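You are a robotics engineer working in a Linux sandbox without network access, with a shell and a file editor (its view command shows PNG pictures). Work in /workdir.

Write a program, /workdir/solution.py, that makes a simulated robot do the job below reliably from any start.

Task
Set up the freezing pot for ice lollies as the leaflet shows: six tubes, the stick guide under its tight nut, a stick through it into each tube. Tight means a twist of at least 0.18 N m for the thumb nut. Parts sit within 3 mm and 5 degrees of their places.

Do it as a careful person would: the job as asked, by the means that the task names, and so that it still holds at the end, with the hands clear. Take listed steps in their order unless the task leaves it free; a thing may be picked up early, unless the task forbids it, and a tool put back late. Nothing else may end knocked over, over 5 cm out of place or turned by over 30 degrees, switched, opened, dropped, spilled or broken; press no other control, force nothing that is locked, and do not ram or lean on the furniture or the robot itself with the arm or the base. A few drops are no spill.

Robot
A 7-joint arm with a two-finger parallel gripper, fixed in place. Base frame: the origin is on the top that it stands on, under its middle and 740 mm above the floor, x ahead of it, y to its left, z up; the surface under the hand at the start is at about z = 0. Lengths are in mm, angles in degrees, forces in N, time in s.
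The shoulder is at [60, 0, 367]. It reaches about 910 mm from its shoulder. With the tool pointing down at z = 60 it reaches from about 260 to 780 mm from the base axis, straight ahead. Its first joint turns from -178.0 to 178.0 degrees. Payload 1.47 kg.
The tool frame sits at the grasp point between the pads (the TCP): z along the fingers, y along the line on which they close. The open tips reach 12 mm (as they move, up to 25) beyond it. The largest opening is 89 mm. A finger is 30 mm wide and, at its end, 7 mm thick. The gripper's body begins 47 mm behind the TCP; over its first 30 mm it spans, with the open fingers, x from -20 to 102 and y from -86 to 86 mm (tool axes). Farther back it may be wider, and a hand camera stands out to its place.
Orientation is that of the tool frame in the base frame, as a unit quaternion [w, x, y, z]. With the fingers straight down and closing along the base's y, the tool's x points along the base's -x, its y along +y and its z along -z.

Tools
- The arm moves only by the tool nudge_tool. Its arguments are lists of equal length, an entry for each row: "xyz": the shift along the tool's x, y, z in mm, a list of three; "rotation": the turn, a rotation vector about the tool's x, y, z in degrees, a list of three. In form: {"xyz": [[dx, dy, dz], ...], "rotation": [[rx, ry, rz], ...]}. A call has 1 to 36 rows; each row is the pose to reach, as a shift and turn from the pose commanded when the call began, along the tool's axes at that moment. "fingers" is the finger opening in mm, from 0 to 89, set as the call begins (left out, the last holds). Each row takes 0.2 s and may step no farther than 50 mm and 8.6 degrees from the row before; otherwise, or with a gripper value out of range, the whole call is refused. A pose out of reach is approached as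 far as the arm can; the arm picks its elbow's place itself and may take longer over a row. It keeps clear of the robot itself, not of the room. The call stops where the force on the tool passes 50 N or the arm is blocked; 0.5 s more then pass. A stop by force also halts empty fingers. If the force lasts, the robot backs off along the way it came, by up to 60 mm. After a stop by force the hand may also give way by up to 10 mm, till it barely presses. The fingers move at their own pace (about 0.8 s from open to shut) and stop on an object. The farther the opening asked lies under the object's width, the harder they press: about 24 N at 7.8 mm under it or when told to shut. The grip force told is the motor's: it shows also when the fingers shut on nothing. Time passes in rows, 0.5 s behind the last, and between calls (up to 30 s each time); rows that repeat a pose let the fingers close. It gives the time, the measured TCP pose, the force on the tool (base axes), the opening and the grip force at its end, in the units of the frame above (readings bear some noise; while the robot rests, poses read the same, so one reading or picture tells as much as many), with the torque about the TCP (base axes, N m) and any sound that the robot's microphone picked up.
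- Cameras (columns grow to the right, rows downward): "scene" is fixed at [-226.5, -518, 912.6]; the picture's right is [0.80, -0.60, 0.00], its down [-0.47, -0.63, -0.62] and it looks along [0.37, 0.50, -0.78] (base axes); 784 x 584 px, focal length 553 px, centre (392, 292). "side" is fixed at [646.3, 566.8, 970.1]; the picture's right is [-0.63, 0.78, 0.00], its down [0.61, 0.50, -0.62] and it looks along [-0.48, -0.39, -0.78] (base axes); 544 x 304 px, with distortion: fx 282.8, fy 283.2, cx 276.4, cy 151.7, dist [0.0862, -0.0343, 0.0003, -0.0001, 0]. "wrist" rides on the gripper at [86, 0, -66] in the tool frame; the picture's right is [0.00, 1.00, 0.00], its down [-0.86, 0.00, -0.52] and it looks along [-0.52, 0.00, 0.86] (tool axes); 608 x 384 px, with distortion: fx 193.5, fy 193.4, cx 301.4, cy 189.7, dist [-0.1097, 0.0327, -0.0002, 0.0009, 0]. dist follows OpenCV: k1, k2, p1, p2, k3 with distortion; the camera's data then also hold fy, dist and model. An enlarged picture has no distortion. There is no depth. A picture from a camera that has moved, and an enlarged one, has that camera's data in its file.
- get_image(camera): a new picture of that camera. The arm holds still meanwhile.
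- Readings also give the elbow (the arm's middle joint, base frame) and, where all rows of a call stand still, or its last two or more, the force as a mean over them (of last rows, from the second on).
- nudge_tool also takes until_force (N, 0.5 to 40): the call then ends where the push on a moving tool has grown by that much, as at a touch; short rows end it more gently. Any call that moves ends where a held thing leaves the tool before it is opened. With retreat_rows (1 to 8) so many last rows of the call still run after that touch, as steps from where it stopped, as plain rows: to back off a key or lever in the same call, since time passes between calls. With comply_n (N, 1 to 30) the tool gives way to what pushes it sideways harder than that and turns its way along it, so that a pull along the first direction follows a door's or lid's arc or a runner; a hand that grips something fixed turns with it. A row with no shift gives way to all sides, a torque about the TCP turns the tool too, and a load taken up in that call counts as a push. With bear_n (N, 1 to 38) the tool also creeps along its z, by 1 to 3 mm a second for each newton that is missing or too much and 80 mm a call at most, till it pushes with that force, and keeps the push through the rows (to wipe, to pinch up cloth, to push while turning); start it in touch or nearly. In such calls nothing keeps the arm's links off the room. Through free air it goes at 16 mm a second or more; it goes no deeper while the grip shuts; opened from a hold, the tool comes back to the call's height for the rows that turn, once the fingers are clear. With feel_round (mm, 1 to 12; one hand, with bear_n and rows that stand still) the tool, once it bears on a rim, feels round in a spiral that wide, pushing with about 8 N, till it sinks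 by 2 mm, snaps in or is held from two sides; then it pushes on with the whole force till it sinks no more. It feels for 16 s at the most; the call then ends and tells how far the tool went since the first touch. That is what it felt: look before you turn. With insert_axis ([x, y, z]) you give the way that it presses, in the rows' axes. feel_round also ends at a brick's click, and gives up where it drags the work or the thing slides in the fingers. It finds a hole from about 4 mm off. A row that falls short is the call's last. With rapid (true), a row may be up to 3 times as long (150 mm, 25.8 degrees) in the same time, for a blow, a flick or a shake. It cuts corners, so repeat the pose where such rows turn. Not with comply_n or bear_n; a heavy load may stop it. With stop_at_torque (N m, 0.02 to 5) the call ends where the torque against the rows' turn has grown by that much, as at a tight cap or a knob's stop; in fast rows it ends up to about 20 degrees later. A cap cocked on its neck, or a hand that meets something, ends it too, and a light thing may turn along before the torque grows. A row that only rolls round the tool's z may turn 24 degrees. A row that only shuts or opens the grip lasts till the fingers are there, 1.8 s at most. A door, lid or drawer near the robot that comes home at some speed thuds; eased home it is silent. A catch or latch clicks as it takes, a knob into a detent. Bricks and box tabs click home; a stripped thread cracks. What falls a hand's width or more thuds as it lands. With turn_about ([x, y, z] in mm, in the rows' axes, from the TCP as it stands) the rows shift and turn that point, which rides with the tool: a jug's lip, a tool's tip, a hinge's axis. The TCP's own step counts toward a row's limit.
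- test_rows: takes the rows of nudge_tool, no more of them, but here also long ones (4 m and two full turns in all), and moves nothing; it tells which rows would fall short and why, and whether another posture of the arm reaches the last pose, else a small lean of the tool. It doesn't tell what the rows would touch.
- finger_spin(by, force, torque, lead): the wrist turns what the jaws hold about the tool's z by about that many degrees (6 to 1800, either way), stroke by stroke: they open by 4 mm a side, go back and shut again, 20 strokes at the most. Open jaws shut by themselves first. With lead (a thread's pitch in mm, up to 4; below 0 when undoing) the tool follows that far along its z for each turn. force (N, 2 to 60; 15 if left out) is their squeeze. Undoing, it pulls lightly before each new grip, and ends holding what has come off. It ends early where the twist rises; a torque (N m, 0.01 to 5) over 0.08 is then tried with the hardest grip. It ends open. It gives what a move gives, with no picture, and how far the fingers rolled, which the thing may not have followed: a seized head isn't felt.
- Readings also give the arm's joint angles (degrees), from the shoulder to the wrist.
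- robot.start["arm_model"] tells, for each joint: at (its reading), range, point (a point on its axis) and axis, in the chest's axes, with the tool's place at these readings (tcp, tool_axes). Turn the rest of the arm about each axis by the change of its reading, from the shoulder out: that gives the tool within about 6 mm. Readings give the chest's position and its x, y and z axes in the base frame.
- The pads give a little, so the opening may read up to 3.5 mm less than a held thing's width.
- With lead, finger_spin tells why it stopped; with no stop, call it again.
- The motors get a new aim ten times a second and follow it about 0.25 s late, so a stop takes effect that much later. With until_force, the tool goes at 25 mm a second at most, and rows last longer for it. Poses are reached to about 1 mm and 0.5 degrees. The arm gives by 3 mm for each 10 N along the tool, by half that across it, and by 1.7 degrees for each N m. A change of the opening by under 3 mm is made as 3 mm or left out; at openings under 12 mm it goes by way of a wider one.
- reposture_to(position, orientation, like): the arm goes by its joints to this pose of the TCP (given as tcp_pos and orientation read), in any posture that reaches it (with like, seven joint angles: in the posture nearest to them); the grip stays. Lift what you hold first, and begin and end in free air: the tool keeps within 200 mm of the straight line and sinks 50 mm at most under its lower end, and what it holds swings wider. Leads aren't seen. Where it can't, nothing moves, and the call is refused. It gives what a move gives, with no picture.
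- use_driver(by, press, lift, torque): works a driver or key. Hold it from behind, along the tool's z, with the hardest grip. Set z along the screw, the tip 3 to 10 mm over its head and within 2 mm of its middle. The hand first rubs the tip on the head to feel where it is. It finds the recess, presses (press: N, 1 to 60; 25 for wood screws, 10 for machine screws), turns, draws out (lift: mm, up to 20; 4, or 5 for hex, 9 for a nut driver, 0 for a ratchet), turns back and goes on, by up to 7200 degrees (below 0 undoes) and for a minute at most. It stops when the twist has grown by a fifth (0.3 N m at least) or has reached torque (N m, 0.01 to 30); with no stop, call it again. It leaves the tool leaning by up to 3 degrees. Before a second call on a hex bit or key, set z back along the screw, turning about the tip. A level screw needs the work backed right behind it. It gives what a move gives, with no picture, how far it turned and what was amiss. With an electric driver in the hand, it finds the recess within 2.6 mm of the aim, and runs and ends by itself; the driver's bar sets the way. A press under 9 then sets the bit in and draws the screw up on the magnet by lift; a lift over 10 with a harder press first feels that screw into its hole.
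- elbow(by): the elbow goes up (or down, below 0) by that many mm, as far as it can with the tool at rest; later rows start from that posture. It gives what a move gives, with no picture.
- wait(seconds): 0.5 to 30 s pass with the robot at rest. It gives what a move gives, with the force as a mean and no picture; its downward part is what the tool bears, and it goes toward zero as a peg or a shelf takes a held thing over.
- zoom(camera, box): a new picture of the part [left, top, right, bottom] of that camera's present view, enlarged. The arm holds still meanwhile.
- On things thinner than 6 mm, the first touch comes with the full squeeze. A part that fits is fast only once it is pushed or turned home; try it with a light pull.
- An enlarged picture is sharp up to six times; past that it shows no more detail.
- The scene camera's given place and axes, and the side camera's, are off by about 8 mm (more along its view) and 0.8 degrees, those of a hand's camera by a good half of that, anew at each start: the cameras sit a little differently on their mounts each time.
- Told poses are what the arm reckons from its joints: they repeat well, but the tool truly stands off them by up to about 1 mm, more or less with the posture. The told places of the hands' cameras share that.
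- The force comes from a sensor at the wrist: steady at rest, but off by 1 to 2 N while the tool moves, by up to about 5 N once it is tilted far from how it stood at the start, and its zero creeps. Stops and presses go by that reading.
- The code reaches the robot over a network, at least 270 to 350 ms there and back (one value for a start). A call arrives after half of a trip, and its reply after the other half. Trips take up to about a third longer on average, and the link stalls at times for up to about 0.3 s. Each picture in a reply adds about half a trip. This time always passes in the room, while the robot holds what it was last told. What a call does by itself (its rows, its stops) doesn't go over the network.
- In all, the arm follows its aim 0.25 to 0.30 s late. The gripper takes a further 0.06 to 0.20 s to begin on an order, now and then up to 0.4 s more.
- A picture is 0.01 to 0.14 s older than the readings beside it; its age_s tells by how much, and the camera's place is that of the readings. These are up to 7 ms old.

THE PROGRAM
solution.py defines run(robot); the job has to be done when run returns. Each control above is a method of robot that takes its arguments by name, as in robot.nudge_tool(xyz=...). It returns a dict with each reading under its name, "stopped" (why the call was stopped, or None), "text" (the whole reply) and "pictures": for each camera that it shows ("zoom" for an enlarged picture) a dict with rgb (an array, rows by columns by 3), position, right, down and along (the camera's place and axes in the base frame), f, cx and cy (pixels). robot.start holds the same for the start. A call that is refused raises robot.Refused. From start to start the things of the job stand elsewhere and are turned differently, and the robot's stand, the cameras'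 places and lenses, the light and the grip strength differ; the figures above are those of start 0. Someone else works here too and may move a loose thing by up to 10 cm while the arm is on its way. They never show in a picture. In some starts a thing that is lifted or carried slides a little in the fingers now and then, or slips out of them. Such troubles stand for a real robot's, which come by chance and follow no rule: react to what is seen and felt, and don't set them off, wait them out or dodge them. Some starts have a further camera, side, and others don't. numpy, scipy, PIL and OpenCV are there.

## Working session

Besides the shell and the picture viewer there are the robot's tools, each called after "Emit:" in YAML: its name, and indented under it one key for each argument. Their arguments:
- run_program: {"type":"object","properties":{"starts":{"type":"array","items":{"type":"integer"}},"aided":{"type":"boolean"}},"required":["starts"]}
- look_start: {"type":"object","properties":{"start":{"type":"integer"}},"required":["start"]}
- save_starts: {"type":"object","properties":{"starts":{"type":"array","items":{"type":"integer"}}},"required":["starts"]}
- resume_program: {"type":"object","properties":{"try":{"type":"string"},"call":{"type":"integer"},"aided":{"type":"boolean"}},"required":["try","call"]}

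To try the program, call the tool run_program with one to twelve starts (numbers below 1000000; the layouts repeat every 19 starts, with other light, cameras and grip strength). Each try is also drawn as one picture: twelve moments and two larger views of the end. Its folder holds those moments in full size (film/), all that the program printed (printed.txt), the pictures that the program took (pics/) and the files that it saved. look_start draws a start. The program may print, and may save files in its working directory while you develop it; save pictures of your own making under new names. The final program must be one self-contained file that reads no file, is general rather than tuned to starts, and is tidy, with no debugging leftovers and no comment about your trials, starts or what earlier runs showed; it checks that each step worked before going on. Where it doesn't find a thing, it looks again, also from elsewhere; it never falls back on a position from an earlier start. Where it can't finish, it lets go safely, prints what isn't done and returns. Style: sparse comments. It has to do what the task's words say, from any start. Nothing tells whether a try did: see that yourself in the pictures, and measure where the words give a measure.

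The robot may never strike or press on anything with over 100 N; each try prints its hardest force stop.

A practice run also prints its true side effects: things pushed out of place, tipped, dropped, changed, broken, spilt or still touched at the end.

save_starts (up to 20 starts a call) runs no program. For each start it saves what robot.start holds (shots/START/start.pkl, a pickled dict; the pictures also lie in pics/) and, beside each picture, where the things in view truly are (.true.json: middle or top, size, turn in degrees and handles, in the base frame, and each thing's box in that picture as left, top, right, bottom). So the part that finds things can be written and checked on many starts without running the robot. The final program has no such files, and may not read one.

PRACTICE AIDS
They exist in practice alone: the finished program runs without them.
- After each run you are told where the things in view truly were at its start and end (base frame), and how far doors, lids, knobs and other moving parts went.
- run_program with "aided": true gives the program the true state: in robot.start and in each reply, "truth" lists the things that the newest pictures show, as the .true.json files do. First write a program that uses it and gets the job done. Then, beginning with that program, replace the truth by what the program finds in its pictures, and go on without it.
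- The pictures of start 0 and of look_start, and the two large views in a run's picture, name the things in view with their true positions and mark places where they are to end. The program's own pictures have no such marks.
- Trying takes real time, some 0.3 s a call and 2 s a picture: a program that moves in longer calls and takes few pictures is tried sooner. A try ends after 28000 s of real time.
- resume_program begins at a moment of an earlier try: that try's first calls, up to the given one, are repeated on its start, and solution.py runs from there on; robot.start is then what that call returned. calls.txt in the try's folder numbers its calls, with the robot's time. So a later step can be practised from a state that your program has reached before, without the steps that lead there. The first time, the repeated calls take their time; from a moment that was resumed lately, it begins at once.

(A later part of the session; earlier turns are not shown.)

```bash
cd /workdir && wc -l src/*.py && cat src/d_arm.py
```

```text
   80 src/a_geo.py
  210 src/b_view.py
  234 src/c_fit.py
  241 src/d_arm.py
   91 src/d_plan.py
  262 src/e_job.py
  388 src/f_steps.py
   41 src/z_debug.py
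 1547 total


@dataclass(eq=False)
class Thing:
    kind: str
    xy: np.ndarray
    yaw: float = 0.
    z: float = 0.  # of a propped tube: the height of its middle and how steeply it rises
    slope: float = 0.

    def point(self, x, y):
        return self.xy + x * unit(self.yaw) + y * unit(self.yaw + 90)


@dataclass
class Hold:
    """A part in the fingers: its foot in the tool frame, the tilt that sets it level, its turn and width."""
    kind: str
    foot: np.ndarray
    tilt: float
    turn: float = 0.
    width: float = 0.

    def tool_pose(self, xy, z, yaw):
        q = pose(xy, z, yaw, self.tilt)
        return moved(q, -frame(q) @ self.foot)


# Solids are upright rounded boxes: x, y, half length, half width, corner radius, top.
SOLIDS = {
    'tube': [(0, 0, 0, 0, 14, 76)],
    'fallen tube': [(0, 0, 38, 14, 0, 28)],
    'propped tube': [(0, 0, 38, 14, 0, 86)],
    'nut': [(0, 0, 0, 0, 17, 14)],
    'guide': [(0, 0, 0, 0, 66, 12)],
    'stick': [(0, 0, 0, 0, 4, 128)],
    'fallen stick': [(0, 0, 60, 3, 0, 6)],
    'tube block': [(0, 0, 85, 56, 0, 32)],
    'stick block': [(0, 0, 40, 65, 0, 38)],
    'pot': [(0, 0, 0, 0, POT_RADIUS, POT_TOP), (0, 0, 0, 0, 15, 86), (0, 0, 0, 0, 11, 98), (0, 0, 0, 0, 4, STUD_TOP)],
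    'leaflet': [(0, (z * LEAFLET_LEAN - z / 7) / 2, 210, 97 - (z * LEAFLET_LEAN + z / 7) / 2, 8, z + 18) for z in range(0, 260, 18)],
    'stand': [(-25, 45, 165, 182, 0, 100), (60, 0, 0, 0, 55, 250)]}

STAND = Thing('stand', np.zeros(2))

LOADS = {
    'tube': [(0, 0, z, 15) for z in (14, 30, 46, 62)],
    'fallen tube': [(x, 0, 14, 14) for x in (-26, 0, 26)],
    'nut': [(*10 * d, 8, 8) for d in SIXFOLD],
    'guide': [(*r * d, 8, 8) for d in SIXFOLD for r in (20, 40, 60)],
    'stick': [(0, 0, z, 5) for z in range(5, 120, 10)],
    'fallen stick': [(x, 0, 3, 4) for x in range(-55, 60, 10)]}


def solids(thing, shapes=None):
    return [(*thing.point(x, y), thing.yaw, *rest) for x, y, *rest in shapes or SOLIDS[thing.kind]]


def beside(points, boxes):
    """How far each point lies outside each solid, seen from above."""
    d = points[..., None, :2] - boxes[:, :2]
    along, across = (abs((d * unit(boxes[:, 2] + turn)).sum(-1)) - boxes[:, 3 + i] for i, turn in enumerate((0, 90)))
    return (np.hypot(along.clip(0), across.clip(0)) - boxes[:, 5]).clip(0)


def clearance(spheres, boxes):
    return (np.hypot(beside(spheres, boxes), (spheres[:, None, 2] - boxes[:, 6]).clip(0)) - spheres[:, None, 3]).min()


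def fingertips(width):
    """How far the fingertips stand beyond the TCP at this opening."""
    return np.sqrt(55 ** 2 - (width / 2 - 9) ** 2) - 29.1


def hand_spheres(width):
    """The fingers and the rest of the hand as spheres (x, y, z, radius) in the tool frame."""
    tip, half = fingertips(width), width / 2
    knuckle = 44 + .38 * width
    finger = [(x, half + 3.5, tip - back, 4) for x in (-12.5, 0, 12.5) for back in (4, 14, 25, 37)]
    finger += [(x, half + 8, tip - back, 7) for x in (-3, 3) for back in (14, 26, 38)]
    finger += [(0, half + 9 + f * (knuckle - half - 9), tip - 45 - 30 * f, 12 + 5 * f) for f in (0, .33, .66, 1)]
    body = [(0, y, z, r) for y in (-30, 0, 30) for z, r in ((-72, 27), (-100, 34), (-135, 42))]
    body += [(-42, 0, z, 22) for z in (-96, -114)] + [(62, 0, -110, 17), (95, 0, -85, 27), (0, 0, -180, 45), (0, 0, -235, 55)]
    return np.array(finger + [(x, -y, z, r) for x, y, z, r in finger], float), np.array(body, float)


def chain(joints):
    """The tool's place and axes, the elbow and the wrist for these joint angles."""
    offsets = [(0, 0, 0), (0, 0, 0), (0, 0, 293), (52.5, 0, 0), (-77.5, 0, 342.5), (0, 0, 0), (-76, 0, 97)]
    turns = Rotation.from_rotvec(np.eye(3)[[2, 1, 2, 1, 2, 1, 2]] * np.array(joints)[:, None], degrees=True).as_matrix()
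    points, axes = [np.r_[AXIS, SHOULDER_Z]], np.eye(3)
    for offset, turn in zip(offsets, turns):
        points.append(points[-1] + axes @ offset)
        axes = axes @ turn
    return points[-1] + 150 * axes[:, 2], axes * [-1, -1, 1], points[4], points[5]


def mast_gap(elbow):
    return np.linalg.norm(elbow[:2] - MAST) - MAST_ROOM


def solve(q, swivel, fold):
    """Joint angles for a pose, with the elbow swung aside by swivel and folded no further than fold, or None."""
    axes = frame(q)
    z = axes[:, 2]
    flange = q[:3] - HAND_LENGTH * z - np.r_[AXIS, SHOULDER_Z]
    outward = np.r_[unit(bearing(flange)), 0]
    link = np.cross(z, np.cross(UP, outward))
    for _ in range(8):
        link /= np.linalg.norm(link)
        wrist = flange - WRIST_OFFSET * link
        span = np.linalg.norm(wrist)
        if not 90 < span < 660:
            return None
        reach = min(span, 648)
        lift = np.arccos((UPPER_ARM ** 2 + reach ** 2 - FOREARM ** 2) / (2 * UPPER_ARM * reach))
        bend = np.arccos((UPPER_ARM ** 2 + FOREARM ** 2 - reach ** 2) / (2 * UPPER_ARM * FOREARM))
        shoulder = np.degrees(np.arctan2(np.hypot(*wrist[:2]), wrist[2]) - lift) - 10.16
        elbow = 202.91 - np.degrees(bend)
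        swung = Rotation.from_rotvec(swivel * wrist / span, degrees=True)
        upper, forearm = (swung * Rotation.from_euler(
            'ZY', [(bearing(wrist), shoulder), (bearing(wrist), shoulder + elbow)], degrees=True)).as_matrix()
        aside = forearm[:, 2] - (forearm[:, 2] @ z) * z
        if np.linalg.norm(aside) > .02:
            link = aside * np.sign(aside @ link)
    link /= np.linalg.norm(link)
    last = np.array([-link, np.cross(link, z), z]).T
    between, lean = forearm.T @ last, np.sign(shoulder)
    joints = np.array([bearing(lean * upper[:, 2]), lean * np.degrees(np.arccos(min(upper[2, 2], 1))),
                       bearing(lean * upper[2] * [-1, 1, 0]), elbow, bearing([between[1, 1], -between[0, 1]]),
                       bearing([between[2, 2], -between[2, 0]]), bearing(last.T @ -axes[:, 0])])
    within = span < 644 and abs(shoulder) < 112 and elbow < fold and abs(joints[4]) < 130
    if within and -90 < joints[5] < 170 and abs(joints[6]) < 160 and np.linalg.norm(chain(joints)[0] - q[:3]) < 4:
        return joints
    return None


def posture(q, fold=FOLD):
    """Joint angles for a pose, with the elbow upright unless the mast is in its way, or None."""
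    for swivel in 0, 12, -12, 24, -24:
        joints = solve(q, swivel, fold)
        if joints is None or mast_gap(chain(joints)[2]) > 8:
            return joints
    return None


def room(joints, width, boxes, hold=None):
    """The least gaps to the solids: of the fingers with what they hold, and of the rest of the arm."""
    tcp, axes, elbow, wrist = chain(joints)
    fingers, body = hand_spheres(width)
    if hold:
        load = np.array(LOADS[hold.kind], float)
        load[:, :3] = hold.foot + load[:, :3] @ frame(pose((0, 0), 0, -hold.turn, hold.tilt))
        fingers = np.vstack([fingers, load])
    for spheres in fingers, body:
        spheres[:, :3] = tcp + spheres[:, :3] @ axes.T
    body = np.vstack([body, [(*wrist + f * (elbow - wrist), 55) for f in np.linspace(0, 1, 7)]])
    return clearance(fingers, boxes), min(clearance(body, boxes), (body[:, 2] - body[:, 3]).min(), 4 * mast_gap(elbow))


class Arm:
    """Moves the tool; aim is the pose last commanded, at the one last measured."""

    def __init__(self, robot):
        self.robot = robot
        self.read(robot.start)
        self.aim = self.at

    def read(self, reply):
        self.reply = reply
        self.joints, self.width = np.array(reply['joint angles']), reply['opening']
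        self.at = self.pose_of(reply['tcp_pos'], Rotation.from_quat(np.roll(reply['orientation'], -1)).as_matrix())
        return reply['stopped']

    @staticmethod
    def pose_of(position, axes):
        return np.r_[position, Rotation.from_matrix(axes @ FLIP).as_euler('ZYX', degrees=True) * [1, -1, 1]]

    def rows(self, poses, **options):
        """Goes through the poses; tells why it stopped, if it did."""
        for i in range(0, len(poses), 36):
            part, axes = poses[i:i + 36], frame(self.aim)
            stopped = self.read(self.robot.nudge_tool(
                xyz=[((q[:3] - self.aim[:3]) @ axes).tolist() for q in part],
                rotation=[Rotation.from_matrix(axes.T @ frame(q)).as_rotvec(degrees=True).tolist() for q in part],
                **options))
            short = any(key.startswith('out of reach') for key in self.reply)
            self.aim = self.at if stopped or short else part[-1]
            if stopped:
                return stopped
        return None

    def line(self, q, step):
        change = np.r_[q[:3] - self.aim[:3], wrap(q[3:] - self.aim[3:])]
        count = int(max(np.linalg.norm(change[:3]) / step, np.linalg.norm(change[3:]) / 7)) + 1
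        return [self.aim + change * (i + 1) / count for i in range(count)]

    def move(self, q, step=40, **options):
        """A straight move that has to arrive."""
        stopped = self.rows(self.line(q, step), **options)
        if stopped or np.linalg.norm(self.at[:3] - q[:3]) > 5:
            raise Trouble(f'a move did not arrive ({stopped or "out of reach"})')

    def corrected(self, q):
        """The pose to command so as to be measured at q, given the present tracking error."""
        return q + np.r_[self.aim[:3] - self.at[:3], wrap(self.aim[3:] - self.at[3:])].clip(-2, 2)

    def feel(self, q, force=4, step=4):
        """A straight move that ends at a touch; tells whether it did."""
        stopped = self.rows(self.line(q, step), until_force=force)
        if stopped and 'as much as was asked' not in stopped:
            raise Trouble(stopped)
        return bool(stopped)

    def search(self):
        """Feels round for the hole that what is held has just missed, and pushes it in."""
        self.rows([self.aim] * 2, bear_n=5, feel_round=3)
        self.aim = self.at

    def grip(self, width):
        self.rows([self.aim], fingers=width)

    def swing(self, joints):
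        """Goes to a posture along the straight way between the joint angles."""
        start = self.joints
        legs = int(np.abs((joints - start) / [45, 50, 90, 70, 120, 70, 400]).max()) + 1
        for leg in range(legs):
            way = [start + (joints - start) * (leg + f) / legs for f in (.25, .5, .75, 1)]
            position, axes = chain(way[-1])[:2]
            try:
                stopped = self.read(self.robot.reposture_to(
                    position=position.tolist(), orientation=np.roll(Rotation.from_matrix(axes).as_quat(), 1).tolist(),
                    like=way[-1].tolist()))
            except self.robot.Refused:
                log('REFUSED', way[-1])
                for between in way:
                    self.move(self.pose_of(*chain(between)[:2]))
                continue
            self.aim = self.at if stopped else self.pose_of(position, axes)
            if stopped:
                raise Trouble(stopped)
```

```bash
cd /workdir && cat src/a_geo.py src/e_job.py
```

```text
"""Sets up the freezing pot: six tubes, the stick guide, its nut and six sticks.

Lengths are in mm and angles in degrees. A pose is [x, y, z, yaw, tilt, roll]; at zero the tool
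points down with its camera toward +x, and a positive tilt raises the camera.
"""
from collections import Counter
from dataclasses import dataclass
from functools import cached_property
from itertools import cycle, product

import cv2
import numpy as np
from scipy import ndimage
from scipy.optimize import least_squares
from scipy.spatial.transform import Rotation

AXIS = np.array([60., 0.])
SHOULDER_Z, UPPER_ARM, FOREARM, WRIST_OFFSET, HAND_LENGTH = 367, 297.7, 351.2, 76, 247
FOLD, TIGHT_FOLD = 180.3, 186  # past the first, the arm makes up by swinging its elbow aside
MAST, MAST_ROOM = np.array([-122., 170.]), 103  # how near the elbow may come to the robot's mast
FLIP = np.diag([1., -1., -1.])
UP = np.array([0., 0., 1.])

RING, POT_RADIUS, HOLE_RADIUS, POT_TOP, STUD_TOP = 56, 90, 14.7, 58, 112
HEIGHT = dict(tube=76, guide=12, nut=14, stick=120)
SEAT = dict(tube=8, guide=85.5, nut=105, stick=12)
PITCH, NUT_GRIP_Z = 1.25, 127
TIGHT, TIGHT_ENOUGH = .27, .22  # N m
SLOTS = list(product((-22, 22), (-45, 0, 45)))
SURVEY_Z = 350
WORKSPACE = (420, 0), (560, 860)
LEAFLET_LEAN = np.tan(np.radians(30))


class Trouble(Exception):
    """A step did not go as planned."""


def unit(angle):
    a = np.radians(angle)
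    return np.stack([np.cos(a), np.sin(a)], -1)


def normalised(v):
    return v / np.linalg.norm(v, axis=-1, keepdims=True).clip(1e-6)


def wrap(angle, period=360):
    return (angle + period / 2) % period - period / 2


def bearing(v):
    return np.degrees(np.arctan2(v[1], v[0]))


def polar(p):
    d = np.asarray(p)[:2] - AXIS
    return bearing(d), np.hypot(*d)


def ramp(x, low, high):
    return np.clip((x - low) / (high - low), 0, 1)


def pose(xy, z, yaw, tilt=0):
    return np.array([xy[0], xy[1], z, yaw, tilt, 0], float)


def moved(q, shift):
    return np.r_[q[:3] + shift, q[3:]]


def frame(q):
    return Rotation.from_euler('ZYX', [q[3], -q[4], q[5]], degrees=True).as_matrix() @ FLIP


def local(points, xy, yaw):
    """Table coordinates along and across a thing that stands at xy, turned by yaw."""
    d = np.asarray(points)[..., :2] - xy
    return d @ unit(yaw), d @ unit(yaw + 90)


class Worker:
    """Looks at the table and moves about over it without touching anything."""

    def __init__(self, robot):
        self.robot, self.arm, self.camera = robot, Arm(robot), Camera()
        picture, axes = robot.start['pictures']['wrist'], frame(self.arm.at)
        self.lens = ((picture['position'] - self.arm.at[:3]) @ axes,
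                     np.array([picture[key] for key in ('right', 'down', 'along')]) @ axes)
        self.things, self.pot, self.hold, self.table, self.calibrated = [], None, None, None, False
        self.tubes, self.sticks, self.guide_on, self.nut_on, self.tight = set(), set(), False, False, False
        self.pot_yaw, self.in_block, self.phantoms, self.tried = 0, 6, [], []
        self.turns = cycle((0, 22, -11, 11))

    def boxes(self, *without):
        boxes = [box for thing in [STAND] + self.things if thing not in without for box in solids(thing)]
        if self.pot:
            boxes += solids(self.pot, SOLIDS['pot'] + [(*RING * SIXFOLD[k], 0, 0, 14, 84) for k in self.tubes]
                            + [(*RING * SIXFOLD[k], 0, 0, 4, 132) for k in self.sticks]
                            + [(0, 0, 0, 0, 66, 98)] * self.guide_on + [(0, 0, 0, 0, 17, 112)] * self.nut_on)
        return np.array(boxes, float)

    def travel(self, q, lowest=None):
        """Goes to a pose in free air by the lowest way that is clear."""
        arm, goal, boxes = self.arm, posture(q, TIGHT_FOLD), np.vstack([self.boxes(), (0, 0, 0, 0, 0, 2000, 30)])
        if goal is None:
            raise Trouble('a pose is out of reach')

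        def gap(joints):
            return min(room(joints, arm.width, boxes, self.hold))

        def raised(q, z, inner):
            azimuth, radius = polar(q)
            if q[2] > z - 15 and radius > inner:
                return []
            easy = np.clip(radius, max(inner, 310), 600)
            ways = (max(radius, inner), *q[3:5]), (easy, *q[3:5]), (easy, q[3], 0), (450, azimuth, 0)
            postures = (posture(pose(AXIS + r * unit(azimuth), max(z, q[2]), yaw, tilt)) for r, yaw, tilt in ways)
            return [next(joints for joints in postures if joints is not None)]

        if lowest is None:
            near = np.linalg.norm(q[:2] - arm.at[:2]) < 150
            lowest = min(q[2], arm.at[2]) if near else 150 + (self.hold.foot[2] if self.hold else 25)
        need, best, widest = min(20, gap(arm.joints) - 1, gap(goal) - 1), None, 2
        for z, inner in product(np.arange(lowest, 480, 30), (0, 330)):
            route = [arm.joints, *raised(arm.at, z, inner), *raised(q, z, inner), goal]
            least = min(gap(a + (b - a) * f) for a, b in zip(route, route[1:]) for f in np.linspace(0, 1, 16))
            if least > widest + .5 or least > need:
                best, widest = route, least
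            if least > need:
                break
        if not best:
            raise Trouble('there is no clear way')
        for joints in best[1:]:
            arm.swing(joints)

    def picture(self):
        return View(self.robot.get_image(camera='wrist')['pictures']['wrist'], self.camera, self.arm.width > 85)

    def zoom(self, points):
        """An enlarged picture that takes in these points."""
        axes = frame(self.arm.at)
        lens = View({**self.robot.start['pictures']['wrist'], 'position': self.arm.at[:3] + axes @ self.lens[0],
                     **dict(zip(('right', 'down', 'along'), self.lens[1] @ axes.T))}, self.camera)
        pixels, size = lens.project(points), np.array(lens.rgb.shape[1::-1])
        low, high = (pixels.min(0) - 6).clip(0, size - 40), (pixels.max(0) + 6).clip(40, size)
        box = [int(v) for v in (*low, *np.maximum(high, low + 30))]
        return View(self.robot.zoom(camera='wrist', box=box)['pictures']['zoom'], self.camera)

    def zoom_on(self, xy, radius, *heights):
        return self.zoom(np.vstack([circle(np.r_[xy, z], radius)[0] for z in heights]))

    def all_of(self, *kinds):
        return [thing for thing in self.things if thing.kind in kinds]

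    def overview(self):
        """Wide pictures of the whole table from above everything on it, from other places than last time."""
        self.arm.grip(89)
        azimuths = (np.array([-72, -24, 24, 72]) + next(self.turns)) * (1 if polar(self.arm.at)[0] < 0 else -1)
        views = []
        for radius, tilt, order in (470, 42, 1), (350, 12, -1):
            for azimuth in azimuths[::order]:
                self.travel(pose(AXIS + radius * unit(azimuth), SURVEY_Z, azimuth, tilt), SURVEY_Z)
                views.append(self.picture())
        return views

    def views_round(self, xy, radius, height, stances):
        """Enlarged pictures of a place, from each stance (turn, height, way back from it) that can be taken."""
        views = []
        for turn, z, back in stances:
            yaw = polar(xy)[0] + turn
            for q in pose(xy - back * unit(yaw), z, yaw), pose(xy - back * unit(yaw), 310, yaw):
                joints = posture(q)
                if joints is not None and min(room(joints, self.arm.width, self.boxes())) > 20:
                    self.travel(q)
                    views.append(self.zoom_on(xy, radius, height))
                    break
        return views

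    def note(self, kind, views, count=1):
        """Adds up to so many things of a kind to those known; tells how many were not found."""
        for _, xy, yaw in match(kind, views, *WORKSPACE, boxes=self.boxes()) if count else ():
            on_table = kind == 'leaflet' or cv2.pointPolygonTest(self.table, tuple(xy), True) > 12
            phantom = any(kind == other.kind and np.linalg.norm(xy - other.xy) < 10 for other in self.phantoms)
            if count and on_table and not phantom and clearance(np.array([[*xy, 0, 0]]), self.boxes()) > 4:
                self.things.append(Thing(kind, xy, yaw))
                count -= 1
        return count

    def note_propped(self, views, count):
        """Adds up to so many tubes that lie against or on other things; tells how many were not found."""
        for tube in propped_tubes(views, self.boxes(STAND, *self.all_of('leaflet'))) if count else ():
            if count and all(np.linalg.norm(tube[:2] - other.xy) > 22 for other in self.all_of('fallen tube', 'propped tube')):
                close = self.views_round(tube[:2], 60, tube[2], [(turn, 240, -35) for turn in (-120, -40, 40, 120)])
                score, tube = fit_propped(close, tube) if len(close) > 1 else (0, tube)
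                log('propped', round(score, 2), tube, len(close))
                if score > .55:
                    self.things.append(Thing('propped tube', tube[:2], tube[3], tube[2], tube[4]))
                    count -= 1
        return count

    def find_pot(self, views, centre, half, step=None):
        """Takes the pot's rough place from the views; tells whether it was seen."""
        boxes = [box for leaflet in self.all_of('leaflet') for box in solids(leaflet)]
        kinds = ['pot'] + ['filled pot', 'covered pot'] * self.calibrated
        found = [(*hit, kind) for kind in kinds for hit in match(kind, views, centre, half, step, boxes)]
        if found:
            _, xy, yaw, kind = max(found, key=lambda hit: hit[0])
            self.pot_yaw += wrap(yaw - self.pot_yaw, 60)
            self.pot, self.guide_on = Thing('pot', xy, self.pot_yaw), kind == 'covered pot'
        return bool(found)

    def survey(self):
        """Finds everything on the table, looking again from elsewhere while something is missing."""
        views = []
        for again in False, True:
            views += self.overview()
            learn_colours(self.camera, views)
            self.table, self.things, self.pot = table_outline(views), [], None
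            if self.note('leaflet', views) and not again or not self.find_pot(views, *WORKSPACE):
                continue
            if not self.calibrated:
                self.calibrate()
            for leaflet in self.things:
                for _, leaflet.xy, leaflet.yaw in match('leaflet', views, leaflet.xy, 25, 5):
                    break
            self.look_at_pot()
            self.note('tube block', views)
            missing = self.note('stick block', views)
            missing += self.note('guide', views, not self.guide_on) + self.note('nut', views, not self.nut_on)
            lost = self.note('fallen tube', views, self.note('tube', views, 6 - len(self.tubes)))
            missing += self.note('fallen stick', views, max(0, 6 - len(self.sticks) - self.in_block))
            for block in self.all_of('stick block'):
                self.things += [Thing('stick', block.point(*slot)) for slot in SLOTS]
            missing += self.note_propped(views, lost) if again else lost
            if not missing:
                return
        self.phantoms = []
        if not self.pot:
            raise Trouble('the pot was not found')

    def calibrate(self):
        """Finds how the camera really sits on the hand from several views of the empty pot."""
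        views, sightings = [], []
        stances = (-110, 310, 100), (-70, 190, 50), (0, 310, 40), (70, 190, 90), (110, 310, 30)
        for view in self.views_round(self.pot.xy, POT_RADIUS + 20, POT_TOP, stances):
            for _, *rough in match('pot', [view], self.pot.xy, 24, 2)[:1]:
                views.append(view)
                sightings.append(fit_standing(view, pot_outline, *rough)[:2])
        if len(views) < 3:
            raise Trouble('the pot was not seen from enough sides')
        self.pot.xy, self.pot.yaw, self.calibrated = fit_mount(self.camera, views, sightings)
        if not self.calibrated:
            self.camera.mount = np.zeros(6)
            raise Trouble('the views of the pot do not agree')

    def pot_views(self, yaws):
        """Poses with the camera over the pot and what is held above it."""
        hold = self.hold or Hold('', np.zeros(3), 0)
        for part, yaw in product((1, .5, 0), yaws):
            q = hold.tool_pose(self.pot.xy, max(150, 220 - hold.foot[2]), yaw)
            eye = q[:3] + frame(q) @ self.lens[0]
            ahead = (eye[2] - 70) * np.tan(np.radians(8 - min(0, hold.tilt)))
            q[:2] += part * (self.pot.xy + ahead * unit(yaw) - eye[:2])
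            joints = posture(q)
            if joints is not None and min(room(joints, self.arm.width, self.boxes(), self.hold)) > 8:
                yield q

    def look_at_pot(self, yaw=None):
        """Measures where the pot stands and what is in it, from elsewhere if one view is not enough."""
        for attempt in range(4):
            yaws = [yaw] * (yaw is not None) + [polar(self.pot.xy)[0] + turn for turn in (0, 60, -60, 120, -120)]
            q = next(self.pot_views(np.roll(yaws, -max(0, attempt - 1))), None)
            if q is None:
                break
            self.travel(q)
            view = self.zoom_on(self.pot.xy, POT_RADIUS + 18, POT_TOP, 84)
            if self.find_pot([view], self.pot.xy, 12, 2) and (self.read_guide if self.guide_on else self.read_holes)(view):
                return
            self.find_pot([self.picture()], self.pot.xy, 130)
        raise Trouble('the pot cannot be made out')

    def holes(self):
        return self.pot.xy + RING * unit(self.pot.yaw + np.arange(6) * 60)

    def read_guide(self, view):
        pot = self.pot
        pot.xy, pot.yaw, met = fit_standing(view, guide_outline, pot.xy, pot.yaw, SEAT['guide'])
        brass = share(view, 'brass', circle(np.r_[pot.xy, 114], 11)[0])
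        hub = share(view, 'red', circle(np.r_[pot.xy, 97.5], 14.5)[0])
        canes = [share(view, 'cane', np.array([[*xy, z] for z in range(104, 122)])) for xy in self.holes()]
        log('covered', pot, round(met, 2), round(brass, 2), round(hub, 2), np.round(canes, 2))
        if met > .5:
            self.nut_on = brass > .4 or (self.nut_on and hub < .6)
            self.sticks = {k for k in range(6) if canes[k] > .5}
        return met > .5

    def read_holes(self, view):
        pot, filled, empty = self.pot, set(), set()
        pot.xy = fit_standing(view, lambda eye: pot_outline(eye, ()), pot.xy, pot.yaw)[0]
        for _ in range(2):
            for k, xy in enumerate(self.holes()):
                blue = share(view, 'blue', np.vstack([circle(np.r_[xy, POT_TOP], r)[0] for r in (4, 7, 10, 12)]))
                if blue > .2 and fit_standing(view, hole_outline, xy, 0)[2] > .8:
                    empty.add(k)
                elif blue < .2 and fit_standing(view, tube_outline, xy, 0, SEAT['tube'])[2] > .8:
                    filled.add(k)
            pot.xy, pot.yaw, met = fit_standing(view, lambda eye: pot_outline(eye, empty, filled), pot.xy, pot.yaw)
        log('pot', pot, round(met, 2), filled, empty)
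        if met > .5:
            self.tubes = (self.tubes | filled) - empty
        return met > .5

    def look_at(self, thing):
        """Measures a loose thing from close by."""
        if thing.kind == 'propped tube':
            return
        seen = self.all_of('stick block')[0] if thing.kind == 'stick' else thing
        outline, radius, height = CLOSE_LOOKS[seen.kind]
        view = self.zoom_on(seen.xy, radius + 22, 0, height)
        found = match(seen.kind, [view], seen.xy, 16, 1 if radius < 70 else 2)
        if not found:
            self.phantoms.append(seen)
            raise Trouble(f'the {seen.kind} is no longer there')
        score, xy, yaw = found[0]
        xy, yaw, met = fit_standing(view, outline, xy, yaw) if outline else fit_lying(view, seen.kind, xy, yaw)
        log('close', seen, '->', xy, round(yaw, 1), round(score, 2), round(met, 2))
        if met < .4:
            raise Trouble(f'the {seen.kind} cannot be made out')
        period = TEMPLATES[seen.kind][1]
        seen.xy, seen.yaw = xy, seen.yaw + (wrap(yaw - seen.yaw, period) if period else 0)
        if thing.kind == 'stick':
            self.read_block(view, seen)

    def read_block(self, view, block):
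        for stick in self.all_of('stick'):
            stick.xy = min((block.point(*slot) for slot in SLOTS), key=lambda xy: np.linalg.norm(xy - stick.xy))
            dark = share(view, 'dark', circle(np.r_[stick.xy, 38], 1.2)[0])
            if dark > .9:
                self.things.remove(stick)
        self.in_block = len(self.all_of('stick'))
```

```bash
cd /workdir && cat src/d_plan.py src/f_steps.py
```

```text
# For each grip: the opening to come with, the width held, how deep the pads reach below the point taken.
GRIPS = {'tube': (44, 25.7, 20), 'fallen tube': (48, 25.7, 10.5), 'nut': (50, 32.3, 12), 'guide': (89, 76.8, 10.3),
         'eye': (36, 18.7, 10), 'stick': (20, 5.9, 26), 'fallen stick': (28, 5.9, 2.2),
         'tube ends': (89, 76, 10)}
TILTS = (0, 10, -10, 20, -20, 30, -30, 45)
HOVER = 100


@dataclass
class Grasp:
    pose: np.ndarray
    hold: Hold
    grip: str


def grasp_at(thing, grip, point, yaw, tilt, foot_z=0):
    """The grasp that has this point of a thing in the middle of the pads' part that meets it."""
    _, width, depth = GRIPS[grip]
    sine, cosine = abs(np.sin(np.radians(tilt))), np.cos(np.radians(tilt))
    span = min(32, depth / max(sine, 1e-6))
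    inside = [(span / 2 - 16) * np.sign(tilt), 0, fingertips(width) - (depth - span * sine / 2) / cosine]
    q = pose(point, point[2], yaw, tilt)
    q = moved(q, -frame(q) @ inside)
    foot = np.r_[thing.xy, foot_z]
    return Grasp(q, Hold(thing.kind, (foot - q[:3]) @ frame(q), tilt, thing.yaw - yaw, width), grip)


def skewed_grasp(thing, along, skew, turn, tilt):
    """A grasp of a lying part, which swings into line with the pads as they close."""
    point, heading = thing.point(along, 0), thing.yaw + skew
    aligned = Thing(thing.kind, point - along * unit(heading), heading)
    return grasp_at(aligned, thing.kind, np.r_[point, GRIPS[thing.kind][1] / 2], heading + turn, tilt)


def propped_grasps(tube, tilt):
    """Grasps across a tube that lies against or on something, and end to end if it lies level."""
    rise, run = np.sin(np.radians(tube.slope)), np.cos(np.radians(tube.slope))
    lowest = tube.z - 38 * abs(rise) - 13 * run
    ways = [('fallen tube', np.r_[tube.point(along * run, 0), tube.z + along * rise], 0) for along in range(-24, 25, 8)]
    if abs(tube.slope) < 9:
        ways += [('tube ends', np.r_[tube.point(0, aside), tube.z], 90) for aside in (0, 6, -6)]
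    for (grip, point, across), turn in product(ways, (0, 180)):
        yield grasp_at(Thing('fallen tube', tube.xy, tube.yaw), grip, point, tube.yaw + across + turn, tilt, lowest)


def grasps(thing):
    """Groups of grasps, the plainest first."""
    for tilt in TILTS:
        if thing.kind == 'guide':
            yaws = thing.yaw + np.arange(6) * 60
            if tilt == 0:
                yield [grasp_at(thing, 'guide', np.r_[thing.xy, 12], yaw, 0) for yaw in yaws]
            yield [grasp_at(thing, 'eye', np.r_[thing.xy + RING * unit(yaw), 12], yaw + turn, tilt)
                   for yaw in yaws for turn in (0, 180)]
        elif thing.kind == 'propped tube':
            yield list(propped_grasps(thing, tilt))
        elif thing.kind.startswith('fallen'):
            for alongs, skews in ((0,), (0,)), ((0, -18, 18), (0, -10, 10, -20, 20)):
                yield [skewed_grasp(thing, *choice, tilt) for choice in product(alongs, skews, (0, 180))]
        else:
            foot_z = 8 if thing.kind == 'stick' else 0
            point = np.r_[thing.xy, foot_z + HEIGHT[thing.kind]]
            yield [grasp_at(thing, thing.kind, point, yaw, tilt, foot_z) for yaw in range(0, 360, 10)]


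def raising_grasps(thing):
    """Grasps near the forward end of a lying part, from which tilting the hand stands it up."""
    kind, width = thing.kind.split()[1], GRIPS[thing.kind][1]
    point = np.r_[thing.point(HEIGHT[kind] / 2 - 17, 0), width / 2]
    foot = np.r_[thing.point(-HEIGHT[kind] / 2, 0), point[2]]
    for turn, tilt, upright in (180, 50, -40), (0, -25, 65):
        q = grasp_at(thing, thing.kind, point, thing.yaw + turn, tilt).pose
        yield [Grasp(q, Hold(kind, (foot - q[:3]) @ frame(q), upright, 0, width), thing.kind)]


def merit(q, width, boxes, rise=HOVER, fold=FOLD):
    """How well the hand can go straight down to a pose: None if it cannot, else more is better."""
    joints, above = posture(q, fold), posture(moved(q, rise * UP), fold)
    if joints is None or above is None or np.abs(joints - above).max() > 70:
        return None
    fingers, body = room(joints, width, boxes)
    if fingers < 2 or body < 5:
        return None
    return min(fingers, 12) + min(body, 36) / 3 - (abs(joints[4]) + abs(joints[6])) / 60 - ramp(above[3], 170, 179)


def ranked(options, rate):
    rated = [(rate(option), option) for option in options]
    return [option for score, option in sorted(rated, key=lambda r: -(r[0] or 0)) if score is not None]


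class Job(Worker):
    """Handles the parts, step by step."""

    def plan(self, thing, options=grasps):
        """The best grasp of the first group that has a possible one, or None."""
        boxes = self.boxes(thing)

        def rate(grasp):
            q = grasp.pose
            score = merit(q, GRIPS[grasp.grip][0], boxes)
            failures = sum(np.linalg.norm(q[:2] - old[:2]) < 20 and abs(wrap(q[3] - old[3])) < 35 for old in self.tried)
            return None if score is None else score - abs(wrap(q[3] - self.arm.at[3])) / 90 - 6 * failures

        return next((grasp for group in options(thing) for grasp in ranked(group, rate)), None)

    def hover(self, thing, options):
        """Goes over a thing and measures it until the best grasp lies right below; gives that grasp."""
        arm, grasp = self.arm, self.plan(thing, options)
        for _ in range(3):
            if not grasp:
                break
            if arm.width > GRIPS[grasp.grip][0] + 3:
                arm.grip(GRIPS[grasp.grip][0])
            self.travel(moved(grasp.pose, HOVER * UP))
            self.tried.append(grasp.pose)
            self.look_at(thing)
            self.tried.pop()
            if thing not in self.things:
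                return None
            grasp = self.plan(thing, options)
            if grasp:
                change = moved(grasp.pose, HOVER * UP) - arm.at
                if np.linalg.norm(change[:3]) < 20 and abs(wrap(change[3:])).max() < 12:
                    return grasp
        raise Trouble(f'the hand cannot get at the {thing.kind}')

    def pick(self, thing, options=grasps):
        arm, grasp = self.arm, self.hover(thing, options)
        if not grasp:
            return None
        wide, width, depth = GRIPS[grasp.grip]
        self.tried.append(grasp.pose)
        arm.move(moved(grasp.pose, HOVER * UP), fingers=wide)
        above = moved(grasp.pose, (depth + 22) * UP)
        arm.move(above, 20)
        goal = arm.corrected(above) - above + grasp.pose
        if thing.kind == 'fallen stick':  # so thin that the fingertips have to be on the table
            arm.feel(moved(goal, -4 * UP), 2.5, 1.5)
        else:
            arm.feel(goal, 6, 5)
        if arm.at[2] > grasp.pose[2] + 3:
            raise Trouble(f'the fingers met something on the way to the {thing.kind}')
        arm.grip(0)
        if abs(arm.width - width) > 2.5:
            arm.grip(wide)
            raise Trouble(f'the fingers missed the {thing.kind}')
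        self.tried.pop()
        self.things.remove(thing)
        self.hold = grasp.hold
        self.hold.foot += (grasp.pose[2] - arm.at[2]) * UP @ frame(grasp.pose)
        self.in_block -= thing.kind == 'stick'
        arm.move(moved(arm.aim, HOVER * UP), 15)
        return grasp

    def let_go(self):
        arm = self.arm
        arm.grip(min(89, arm.width + 13))
        self.hold = None
        arm.move(moved(arm.aim, HOVER * UP), 20)

    def best_yaw(self, hold, xy, z, yaws, fold=FOLD):
        """The tool's yaw that leaves most room for setting a part down at this place, or None."""
        boxes = self.boxes()

        def rate(yaw):
            score = merit(hold.tool_pose(xy, z, yaw), min(89, hold.width + 13), boxes, fold=fold)
            return None if score is None else score - abs(wrap(yaw - self.arm.at[3])) / 180

        return next(iter(ranked(yaws, rate)), None)

    def place_of(self, hole):
        return self.pot.xy if hole is None else self.holes()[hole]

    def way_in(self, hold):
        """A free hole (None for the post) and the tool's yaw for fitting a part held this way, or None."""
        taken = dict(tube=self.tubes, stick=self.sticks).get(hold.kind)
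        yaws = polar(self.pot.xy)[0] + np.arange(-160, 161, 20)
        if hold.kind == 'guide':
            yaws = self.pot.yaw - hold.turn + np.arange(6) * 60
        for hole in [None] if taken is None else sorted(set(range(6)) - taken, key=lambda k: polar(self.holes()[k])[1]):
            yaw = self.best_yaw(hold, self.place_of(hole), SEAT[hold.kind], yaws, TIGHT_FOLD if hole is None else FOLD)
            if yaw is not None:
                return hole, yaw
        return None

    def fitting_grasps(self, thing):
        """The groups of grasps from which a part can be fitted."""
        for group in grasps(thing):
            hold = group[0].hold
            if group[0].grip != 'eye' and not (thing.kind == 'nut' and hold.tilt) and self.way_in(hold):
                yield group

    def free_spots(self, radius):
        """Clear places on the table that the hand reaches well, the roomiest first."""
        boxes = self.boxes()
        places = [AXIS + r * unit(azimuth) for r in range(300, 560, 30) for azimuth in range(-100, 101, 4)]

        def rate(xy):
            free = min(clearance(np.array([[*xy, 0, radius]]), boxes), cv2.pointPolygonTest(self.table, tuple(xy), True) - radius)
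            return None if free < 20 else min(free, 110) - np.linalg.norm(xy - self.arm.at[:2]) / 30

        return ranked(places, rate)

    def put_down(self, suits=lambda thing: True):
        """Sets what is held on a clear place, a lying part in line with the arm; gives it as a thing."""
        hold, arm = self.hold, self.arm
        for xy in self.free_spots(CLOSE_LOOKS[hold.kind][1]):
            turns = np.array([0, 180]) - hold.turn if hold.kind.startswith('fallen') else np.arange(-120, 121, 30)
            yaw = self.best_yaw(hold, xy, 0, polar(xy)[0] + turns)
            if yaw is not None and suits(Thing(hold.kind, xy, yaw + hold.turn)):
                break
        else:
            raise Trouble(f'there is no room to put the {hold.kind} down')
        self.travel(hold.tool_pose(xy, HOVER, yaw))
        arm.move(hold.tool_pose(xy, 20, yaw), 20)
        arm.feel(hold.tool_pose(xy, -4, yaw), 3, 2)
        self.things.append(Thing(hold.kind, xy, yaw + hold.turn))
        self.let_go()
        return self.things[-1]

    def lay_stick_down(self):
        """Leans a held stick over as far as the hand can and lets it go with its foot on the table."""
        hold, arm, boxes = self.hold, self.arm, self.boxes()
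        for xy, tilt in product(self.free_spots(70)[:30], (65, 50) if hold.tilt < 30 else (0,)):
            azimuth = polar(xy)[0]
            leaning = Hold('stick', hold.foot, tilt)
            foot = xy + 60 * unit(azimuth) * np.sign(tilt - hold.tilt)
            if merit(leaning.tool_pose(foot, 3, azimuth), 20, boxes) is not None:
                self.travel(leaning.tool_pose(foot, HOVER + 60, azimuth))
                arm.move(leaning.tool_pose(foot, 30, azimuth), 20)
                arm.feel(leaning.tool_pose(foot, 0, azimuth), 2, 2)
                return self.let_go()
        raise Trouble('there is no room to lay the stick down')

    def open_end(self, tube):
        """The heading of a lying tube's open end, which is the darker one when looked into."""
        light = {}
        for heading in tube.yaw, tube.yaw + 180:
            end = np.r_[tube.point(38 * np.cos(np.radians(heading - tube.yaw)), 0), 13]
            for turn in 0, 45, -45, 90, -90:
                q = pose(end[:2] + 120 * unit(heading) - 86 * unit(heading + turn), 130, heading + turn)
                joints = posture(q)
                if joints is not None and min(room(joints, self.arm.width, self.boxes())) > 15:
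                    self.travel(q)
                    view = self.zoom_on(tube.xy, 55, 0, 26)
                    disc = end + grid((0, 0), 5, 1) @ np.array([[*unit(heading + 90), 0], UP])
                    light[heading] = min(np.mean(view.sample(view.colour, disc + np.r_[shift * unit(heading), 0])[..., 2])
                                         for shift in range(-6, 7, 2))
                    break
        log('ends', light)
        if len(light) < 2 or not np.ptp(list(light.values())) > .4:
            raise Trouble('the open end of a lying tube cannot be made out')
        return min(light, key=light.get)

    def raise_up(self, thing):
        """Takes a lying tube or stick so that it hangs upright from the fingers."""
        def can_be_raised(laid):
            boxes = self.boxes()
            return all(any(merit(grasp.pose, GRIPS[laid.kind][0], boxes) is not None
                           for grasp, in raising_grasps(Thing(laid.kind, laid.xy, laid.yaw + turn))) for turn in (0, 180))

        self.pick(thing)
        thing = self.put_down(can_be_raised)
        self.look_at(thing)
        thing.yaw = self.open_end(thing) if thing.kind == 'fallen tube' else polar(thing.xy)[0] + 180
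        self.pick(thing, raising_grasps)

    def take(self, kind):
        """Gets a part into the fingers in a way that lets it be fitted, by way of the table if need be."""
        def first(kind, options):
            nearest = sorted(self.all_of(kind), key=lambda thing: np.linalg.norm(thing.xy - self.pot.xy))
            return next((thing for thing in nearest if self.plan(thing, options)), None)

        if not next(self.fitting_grasps(Thing(kind, self.pot.xy)), None):
            raise Trouble(f'the hand cannot bring a {kind} to its place')
        for _ in range(8):
            if kind == 'stick' and (thing := first('fallen stick', grasps)):
                self.raise_up(thing)
            elif thing := first('propped ' + kind, grasps):
                self.raise_up(thing)
                self.put_down()
            elif thing := first(kind, self.fitting_grasps):
                self.pick(thing, self.fitting_grasps)
            elif kind != 'stick' and (thing := first(kind, grasps)):
                self.pick(thing)
                self.put_down()
            elif thing := first('fallen ' + kind, grasps):
                self.raise_up(thing)
                self.put_down()
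            if self.hold:
                return
            if not thing:
                break
        self.phantoms += self.all_of(kind, 'fallen ' + kind)
        raise Trouble(f'no {kind} was found that the hand can get at')

    def insert(self, kind, entry):
        """Takes a part and lowers it past the entry height to its seat in the pot; gives the hole."""
        self.take(kind)
        arm, hold, seat = self.arm, self.hold, SEAT[kind]

        def choose():
            way = self.way_in(hold)
            if not way:
                raise Trouble(f'the {kind} cannot be brought to its place')
            return way

        def gap():
            return (arm.at[:3] + frame(arm.at) @ hold.foot)[2] - seat

        for _ in range(3):
            hole, yaw = choose()
            for _ in range(2):
                self.look_at_pot(yaw)
                hole, yaw = choose()
                if abs(wrap(yaw - arm.at[3])) < 15:
                    break
            xy = self.place_of(hole)
            self.travel(hold.tool_pose(xy, max(150, entry + 25), yaw))
            log(self.zoom_on(xy, 30, entry - 15, entry + 60).wide)
            above = hold.tool_pose(xy, entry + 20, yaw)
            arm.move(above, 20)
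            goal = hold.tool_pose(xy, seat - 5, yaw) + arm.corrected(above) - above
            touched = arm.feel(goal, 3.5, 1.5 if entry - seat < 30 else 4)
            log('insert', kind, hole, xy, round(gap(), 1), touched)
            if gap() > min(10, (entry - seat) / 3):
                arm.search()
                log('searched', round(gap(), 1))
            if touched and gap() < min(20, (entry - seat) / 2):
                self.let_go()
                return hole
            arm.move(moved(arm.aim, (150 - seat - gap()) * UP), 20)
        raise Trouble(f'the {kind} does not go into its place')

    def fit_tube(self):
        hole = self.insert('tube', SEAT['tube'] + HEIGHT['tube'])
        self.look_at_pot(self.arm.at[3])
        if hole not in self.tubes:
            raise Trouble('a tube is not in its hole')

    def fit_guide(self):
        self.insert('guide', STUD_TOP)
        self.look_at_pot(self.arm.at[3])
        if not self.guide_on:
            raise Trouble('the guide is not on the post')

    def fit_nut(self):
        self.insert('nut', STUD_TOP)
        self.nut_on, self.tight = True, False
        self.look_at_pot(self.arm.at[3])
        if not self.nut_on:
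            raise Trouble('the nut is not on the stud')

    def fit_stick(self):
        hole = self.insert('stick', STUD_TOP)
        self.look_at_pot(self.arm.at[3])
        if hole not in self.sticks:
            raise Trouble('a stick is not in its tube')

    def turn(self, angle, step, **options):
        """Turns the hand clockwise, going down with the thread; tells whether the torque stopped it."""
        arm, count = self.arm, int(abs(angle) / step) + 1
        change = np.array([0, 0, -PITCH * max(angle, 0) / 360, -angle, 0, 0])
        stopped = arm.rows([arm.aim + change * (i + 1) / count for i in range(count)], **options)
        if stopped and 'torque' not in stopped:
            raise Trouble(stopped)
        return bool(stopped)

    def turning_range(self):
        """The yaw at which a stroke on the nut begins, and how far it may go."""
        boxes, azimuth = self.boxes(), polar(self.pot.xy)[0]
        for stroke, middle in product((160, 100, 40), (0, 20, -20, 40, -40, 60, -60, 90, -90, 120, -120)):
            yaws = azimuth + middle + np.arange(stroke / 2, -stroke / 2 - 21, -20)
            if all(merit(pose(self.pot.xy, NUT_GRIP_Z, yaw), 46, boxes, 50, TIGHT_FOLD) is not None for yaw in yaws):
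                return yaws[0], stroke
        raise Trouble('there is no room to turn the nut')

    def wring(self, zero):
        """Turns on in small steps until the twist is enough; gives the most that it came to."""
        twists = [0]
        while len(twists) < 16 and max(twists) < TIGHT:
            self.turn(1.4, 1.5)
            twists.append(self.arm.reply['wrist_torque'][2] - zero)
        return max(twists)

    def nut_is_down(self):
        """Feels the height of the nut with the shut fingers."""
        arm, level = self.arm, STUD_TOP + fingertips(0)
        arm.grip(0)
        arm.move(pose(self.pot.xy, level + 14, arm.aim[3]), 20)
        arm.feel(pose(self.pot.xy, level - 4, arm.aim[3]), 3, 2)
        height = arm.at[2] - level
        log('nut height', height)
        arm.move(moved(arm.aim, 50 * UP), 20)
        return height < 2.5

    def tighten_nut(self):
        arm = self.arm
        first, stroke = self.turning_range()
        self.travel(pose(self.pot.xy, NUT_GRIP_Z + 50, first))
        arm.grip(46)
        if arm.feel(pose(self.pot.xy, NUT_GRIP_Z, first), 6, 5):
            raise Trouble('the fingers met something on the way to the nut')
        twists = []
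        for _ in range(3400 // stroke):
            zero = arm.reply['wrist_torque'][2]
            arm.grip(0)
            if abs(arm.width - GRIPS['nut'][1]) > 2.5:
                raise Trouble('the fingers missed the nut')
            twists.append(self.wring(zero) if self.turn(stroke, 8, stop_at_torque=.12) else 0)
            arm.grip(46)
            # A weak grip may slide round before the full twist is reached.
            tight = twists[-1] >= TIGHT or sum(twist > TIGHT_ENOUGH for twist in twists) > 2
            if tight:
                break
            arm.move(pose(self.pot.xy, NUT_GRIP_Z, arm.aim[3]))
            self.turn(-((first - arm.aim[3]) % 360), 20)
        log('tight', twists)
        arm.move(moved(arm.aim, 40 * UP), 20)
        self.tight = tight and self.nut_is_down()
        self.look_at_pot(arm.at[3])
        if not self.tight:
            raise Trouble('the nut does not tighten')

    def left_to_do(self):
        steps = [(6 - len(self.tubes), self.fit_tube, 'put a tube into the pot'),
                 (not self.guide_on, self.fit_guide, 'put the stick guide on'),
                 (not self.nut_on, self.fit_nut, 'put the nut on'),
                 (not self.tight, self.tighten_nut, 'tighten the nut'),
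                 (6 - len(self.sticks), self.fit_stick, 'put a stick in')]
        return [(step, words) for count, step, words in steps for _ in range(count)]

    def back_off(self):
        """Gets the hand empty and clear of the work."""
        arm = self.arm
        if 'left the tool' in (arm.reply['stopped'] or '') or arm.width < 3:
            self.hold = None
        if not self.hold:
            arm.grip(min(89, arm.width + 13))
        arm.rows(arm.line(moved(arm.aim, np.clip(260 - arm.aim[2], 0, 120) * UP), 20))
        if self.hold:
            self.lay_stick_down() if self.hold.kind == 'stick' else self.put_down()

    def work(self):
        """Does the steps in order; after a trouble it backs off and looks the table over again."""
        fewest, troubles = len(self.left_to_do()), 0
        while troubles < 6:
            try:
                self.back_off()
                self.survey()
                while self.left_to_do():
                    self.left_to_do()[0][0]()
                    if len(self.left_to_do()) < fewest:
                        fewest, troubles = len(self.left_to_do()), 0
                return
            except (Trouble, self.robot.Refused) as trouble:
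                print('Trouble:', trouble)
                troubles += 1

    def leave(self):
        for _ in range(3):
            try:
                return self.back_off()
            except (Trouble, self.robot.Refused) as trouble:
                print('Trouble:', trouble)
        self.arm.feel(moved(self.arm.aim, -self.arm.aim[2] * UP), 3)
        self.arm.grip(89)
        self.arm.rows(self.arm.line(moved(self.arm.aim, HOVER * UP), 20))


def run(robot):
    job = Job(robot)
    job.work()
    job.leave()
    undone = Counter(words for _, words in job.left_to_do())
    print('Not done: ' + ', '.join(f'{words} ({count}x)' for words, count in undone.items()) if undone else 'Done.')
```

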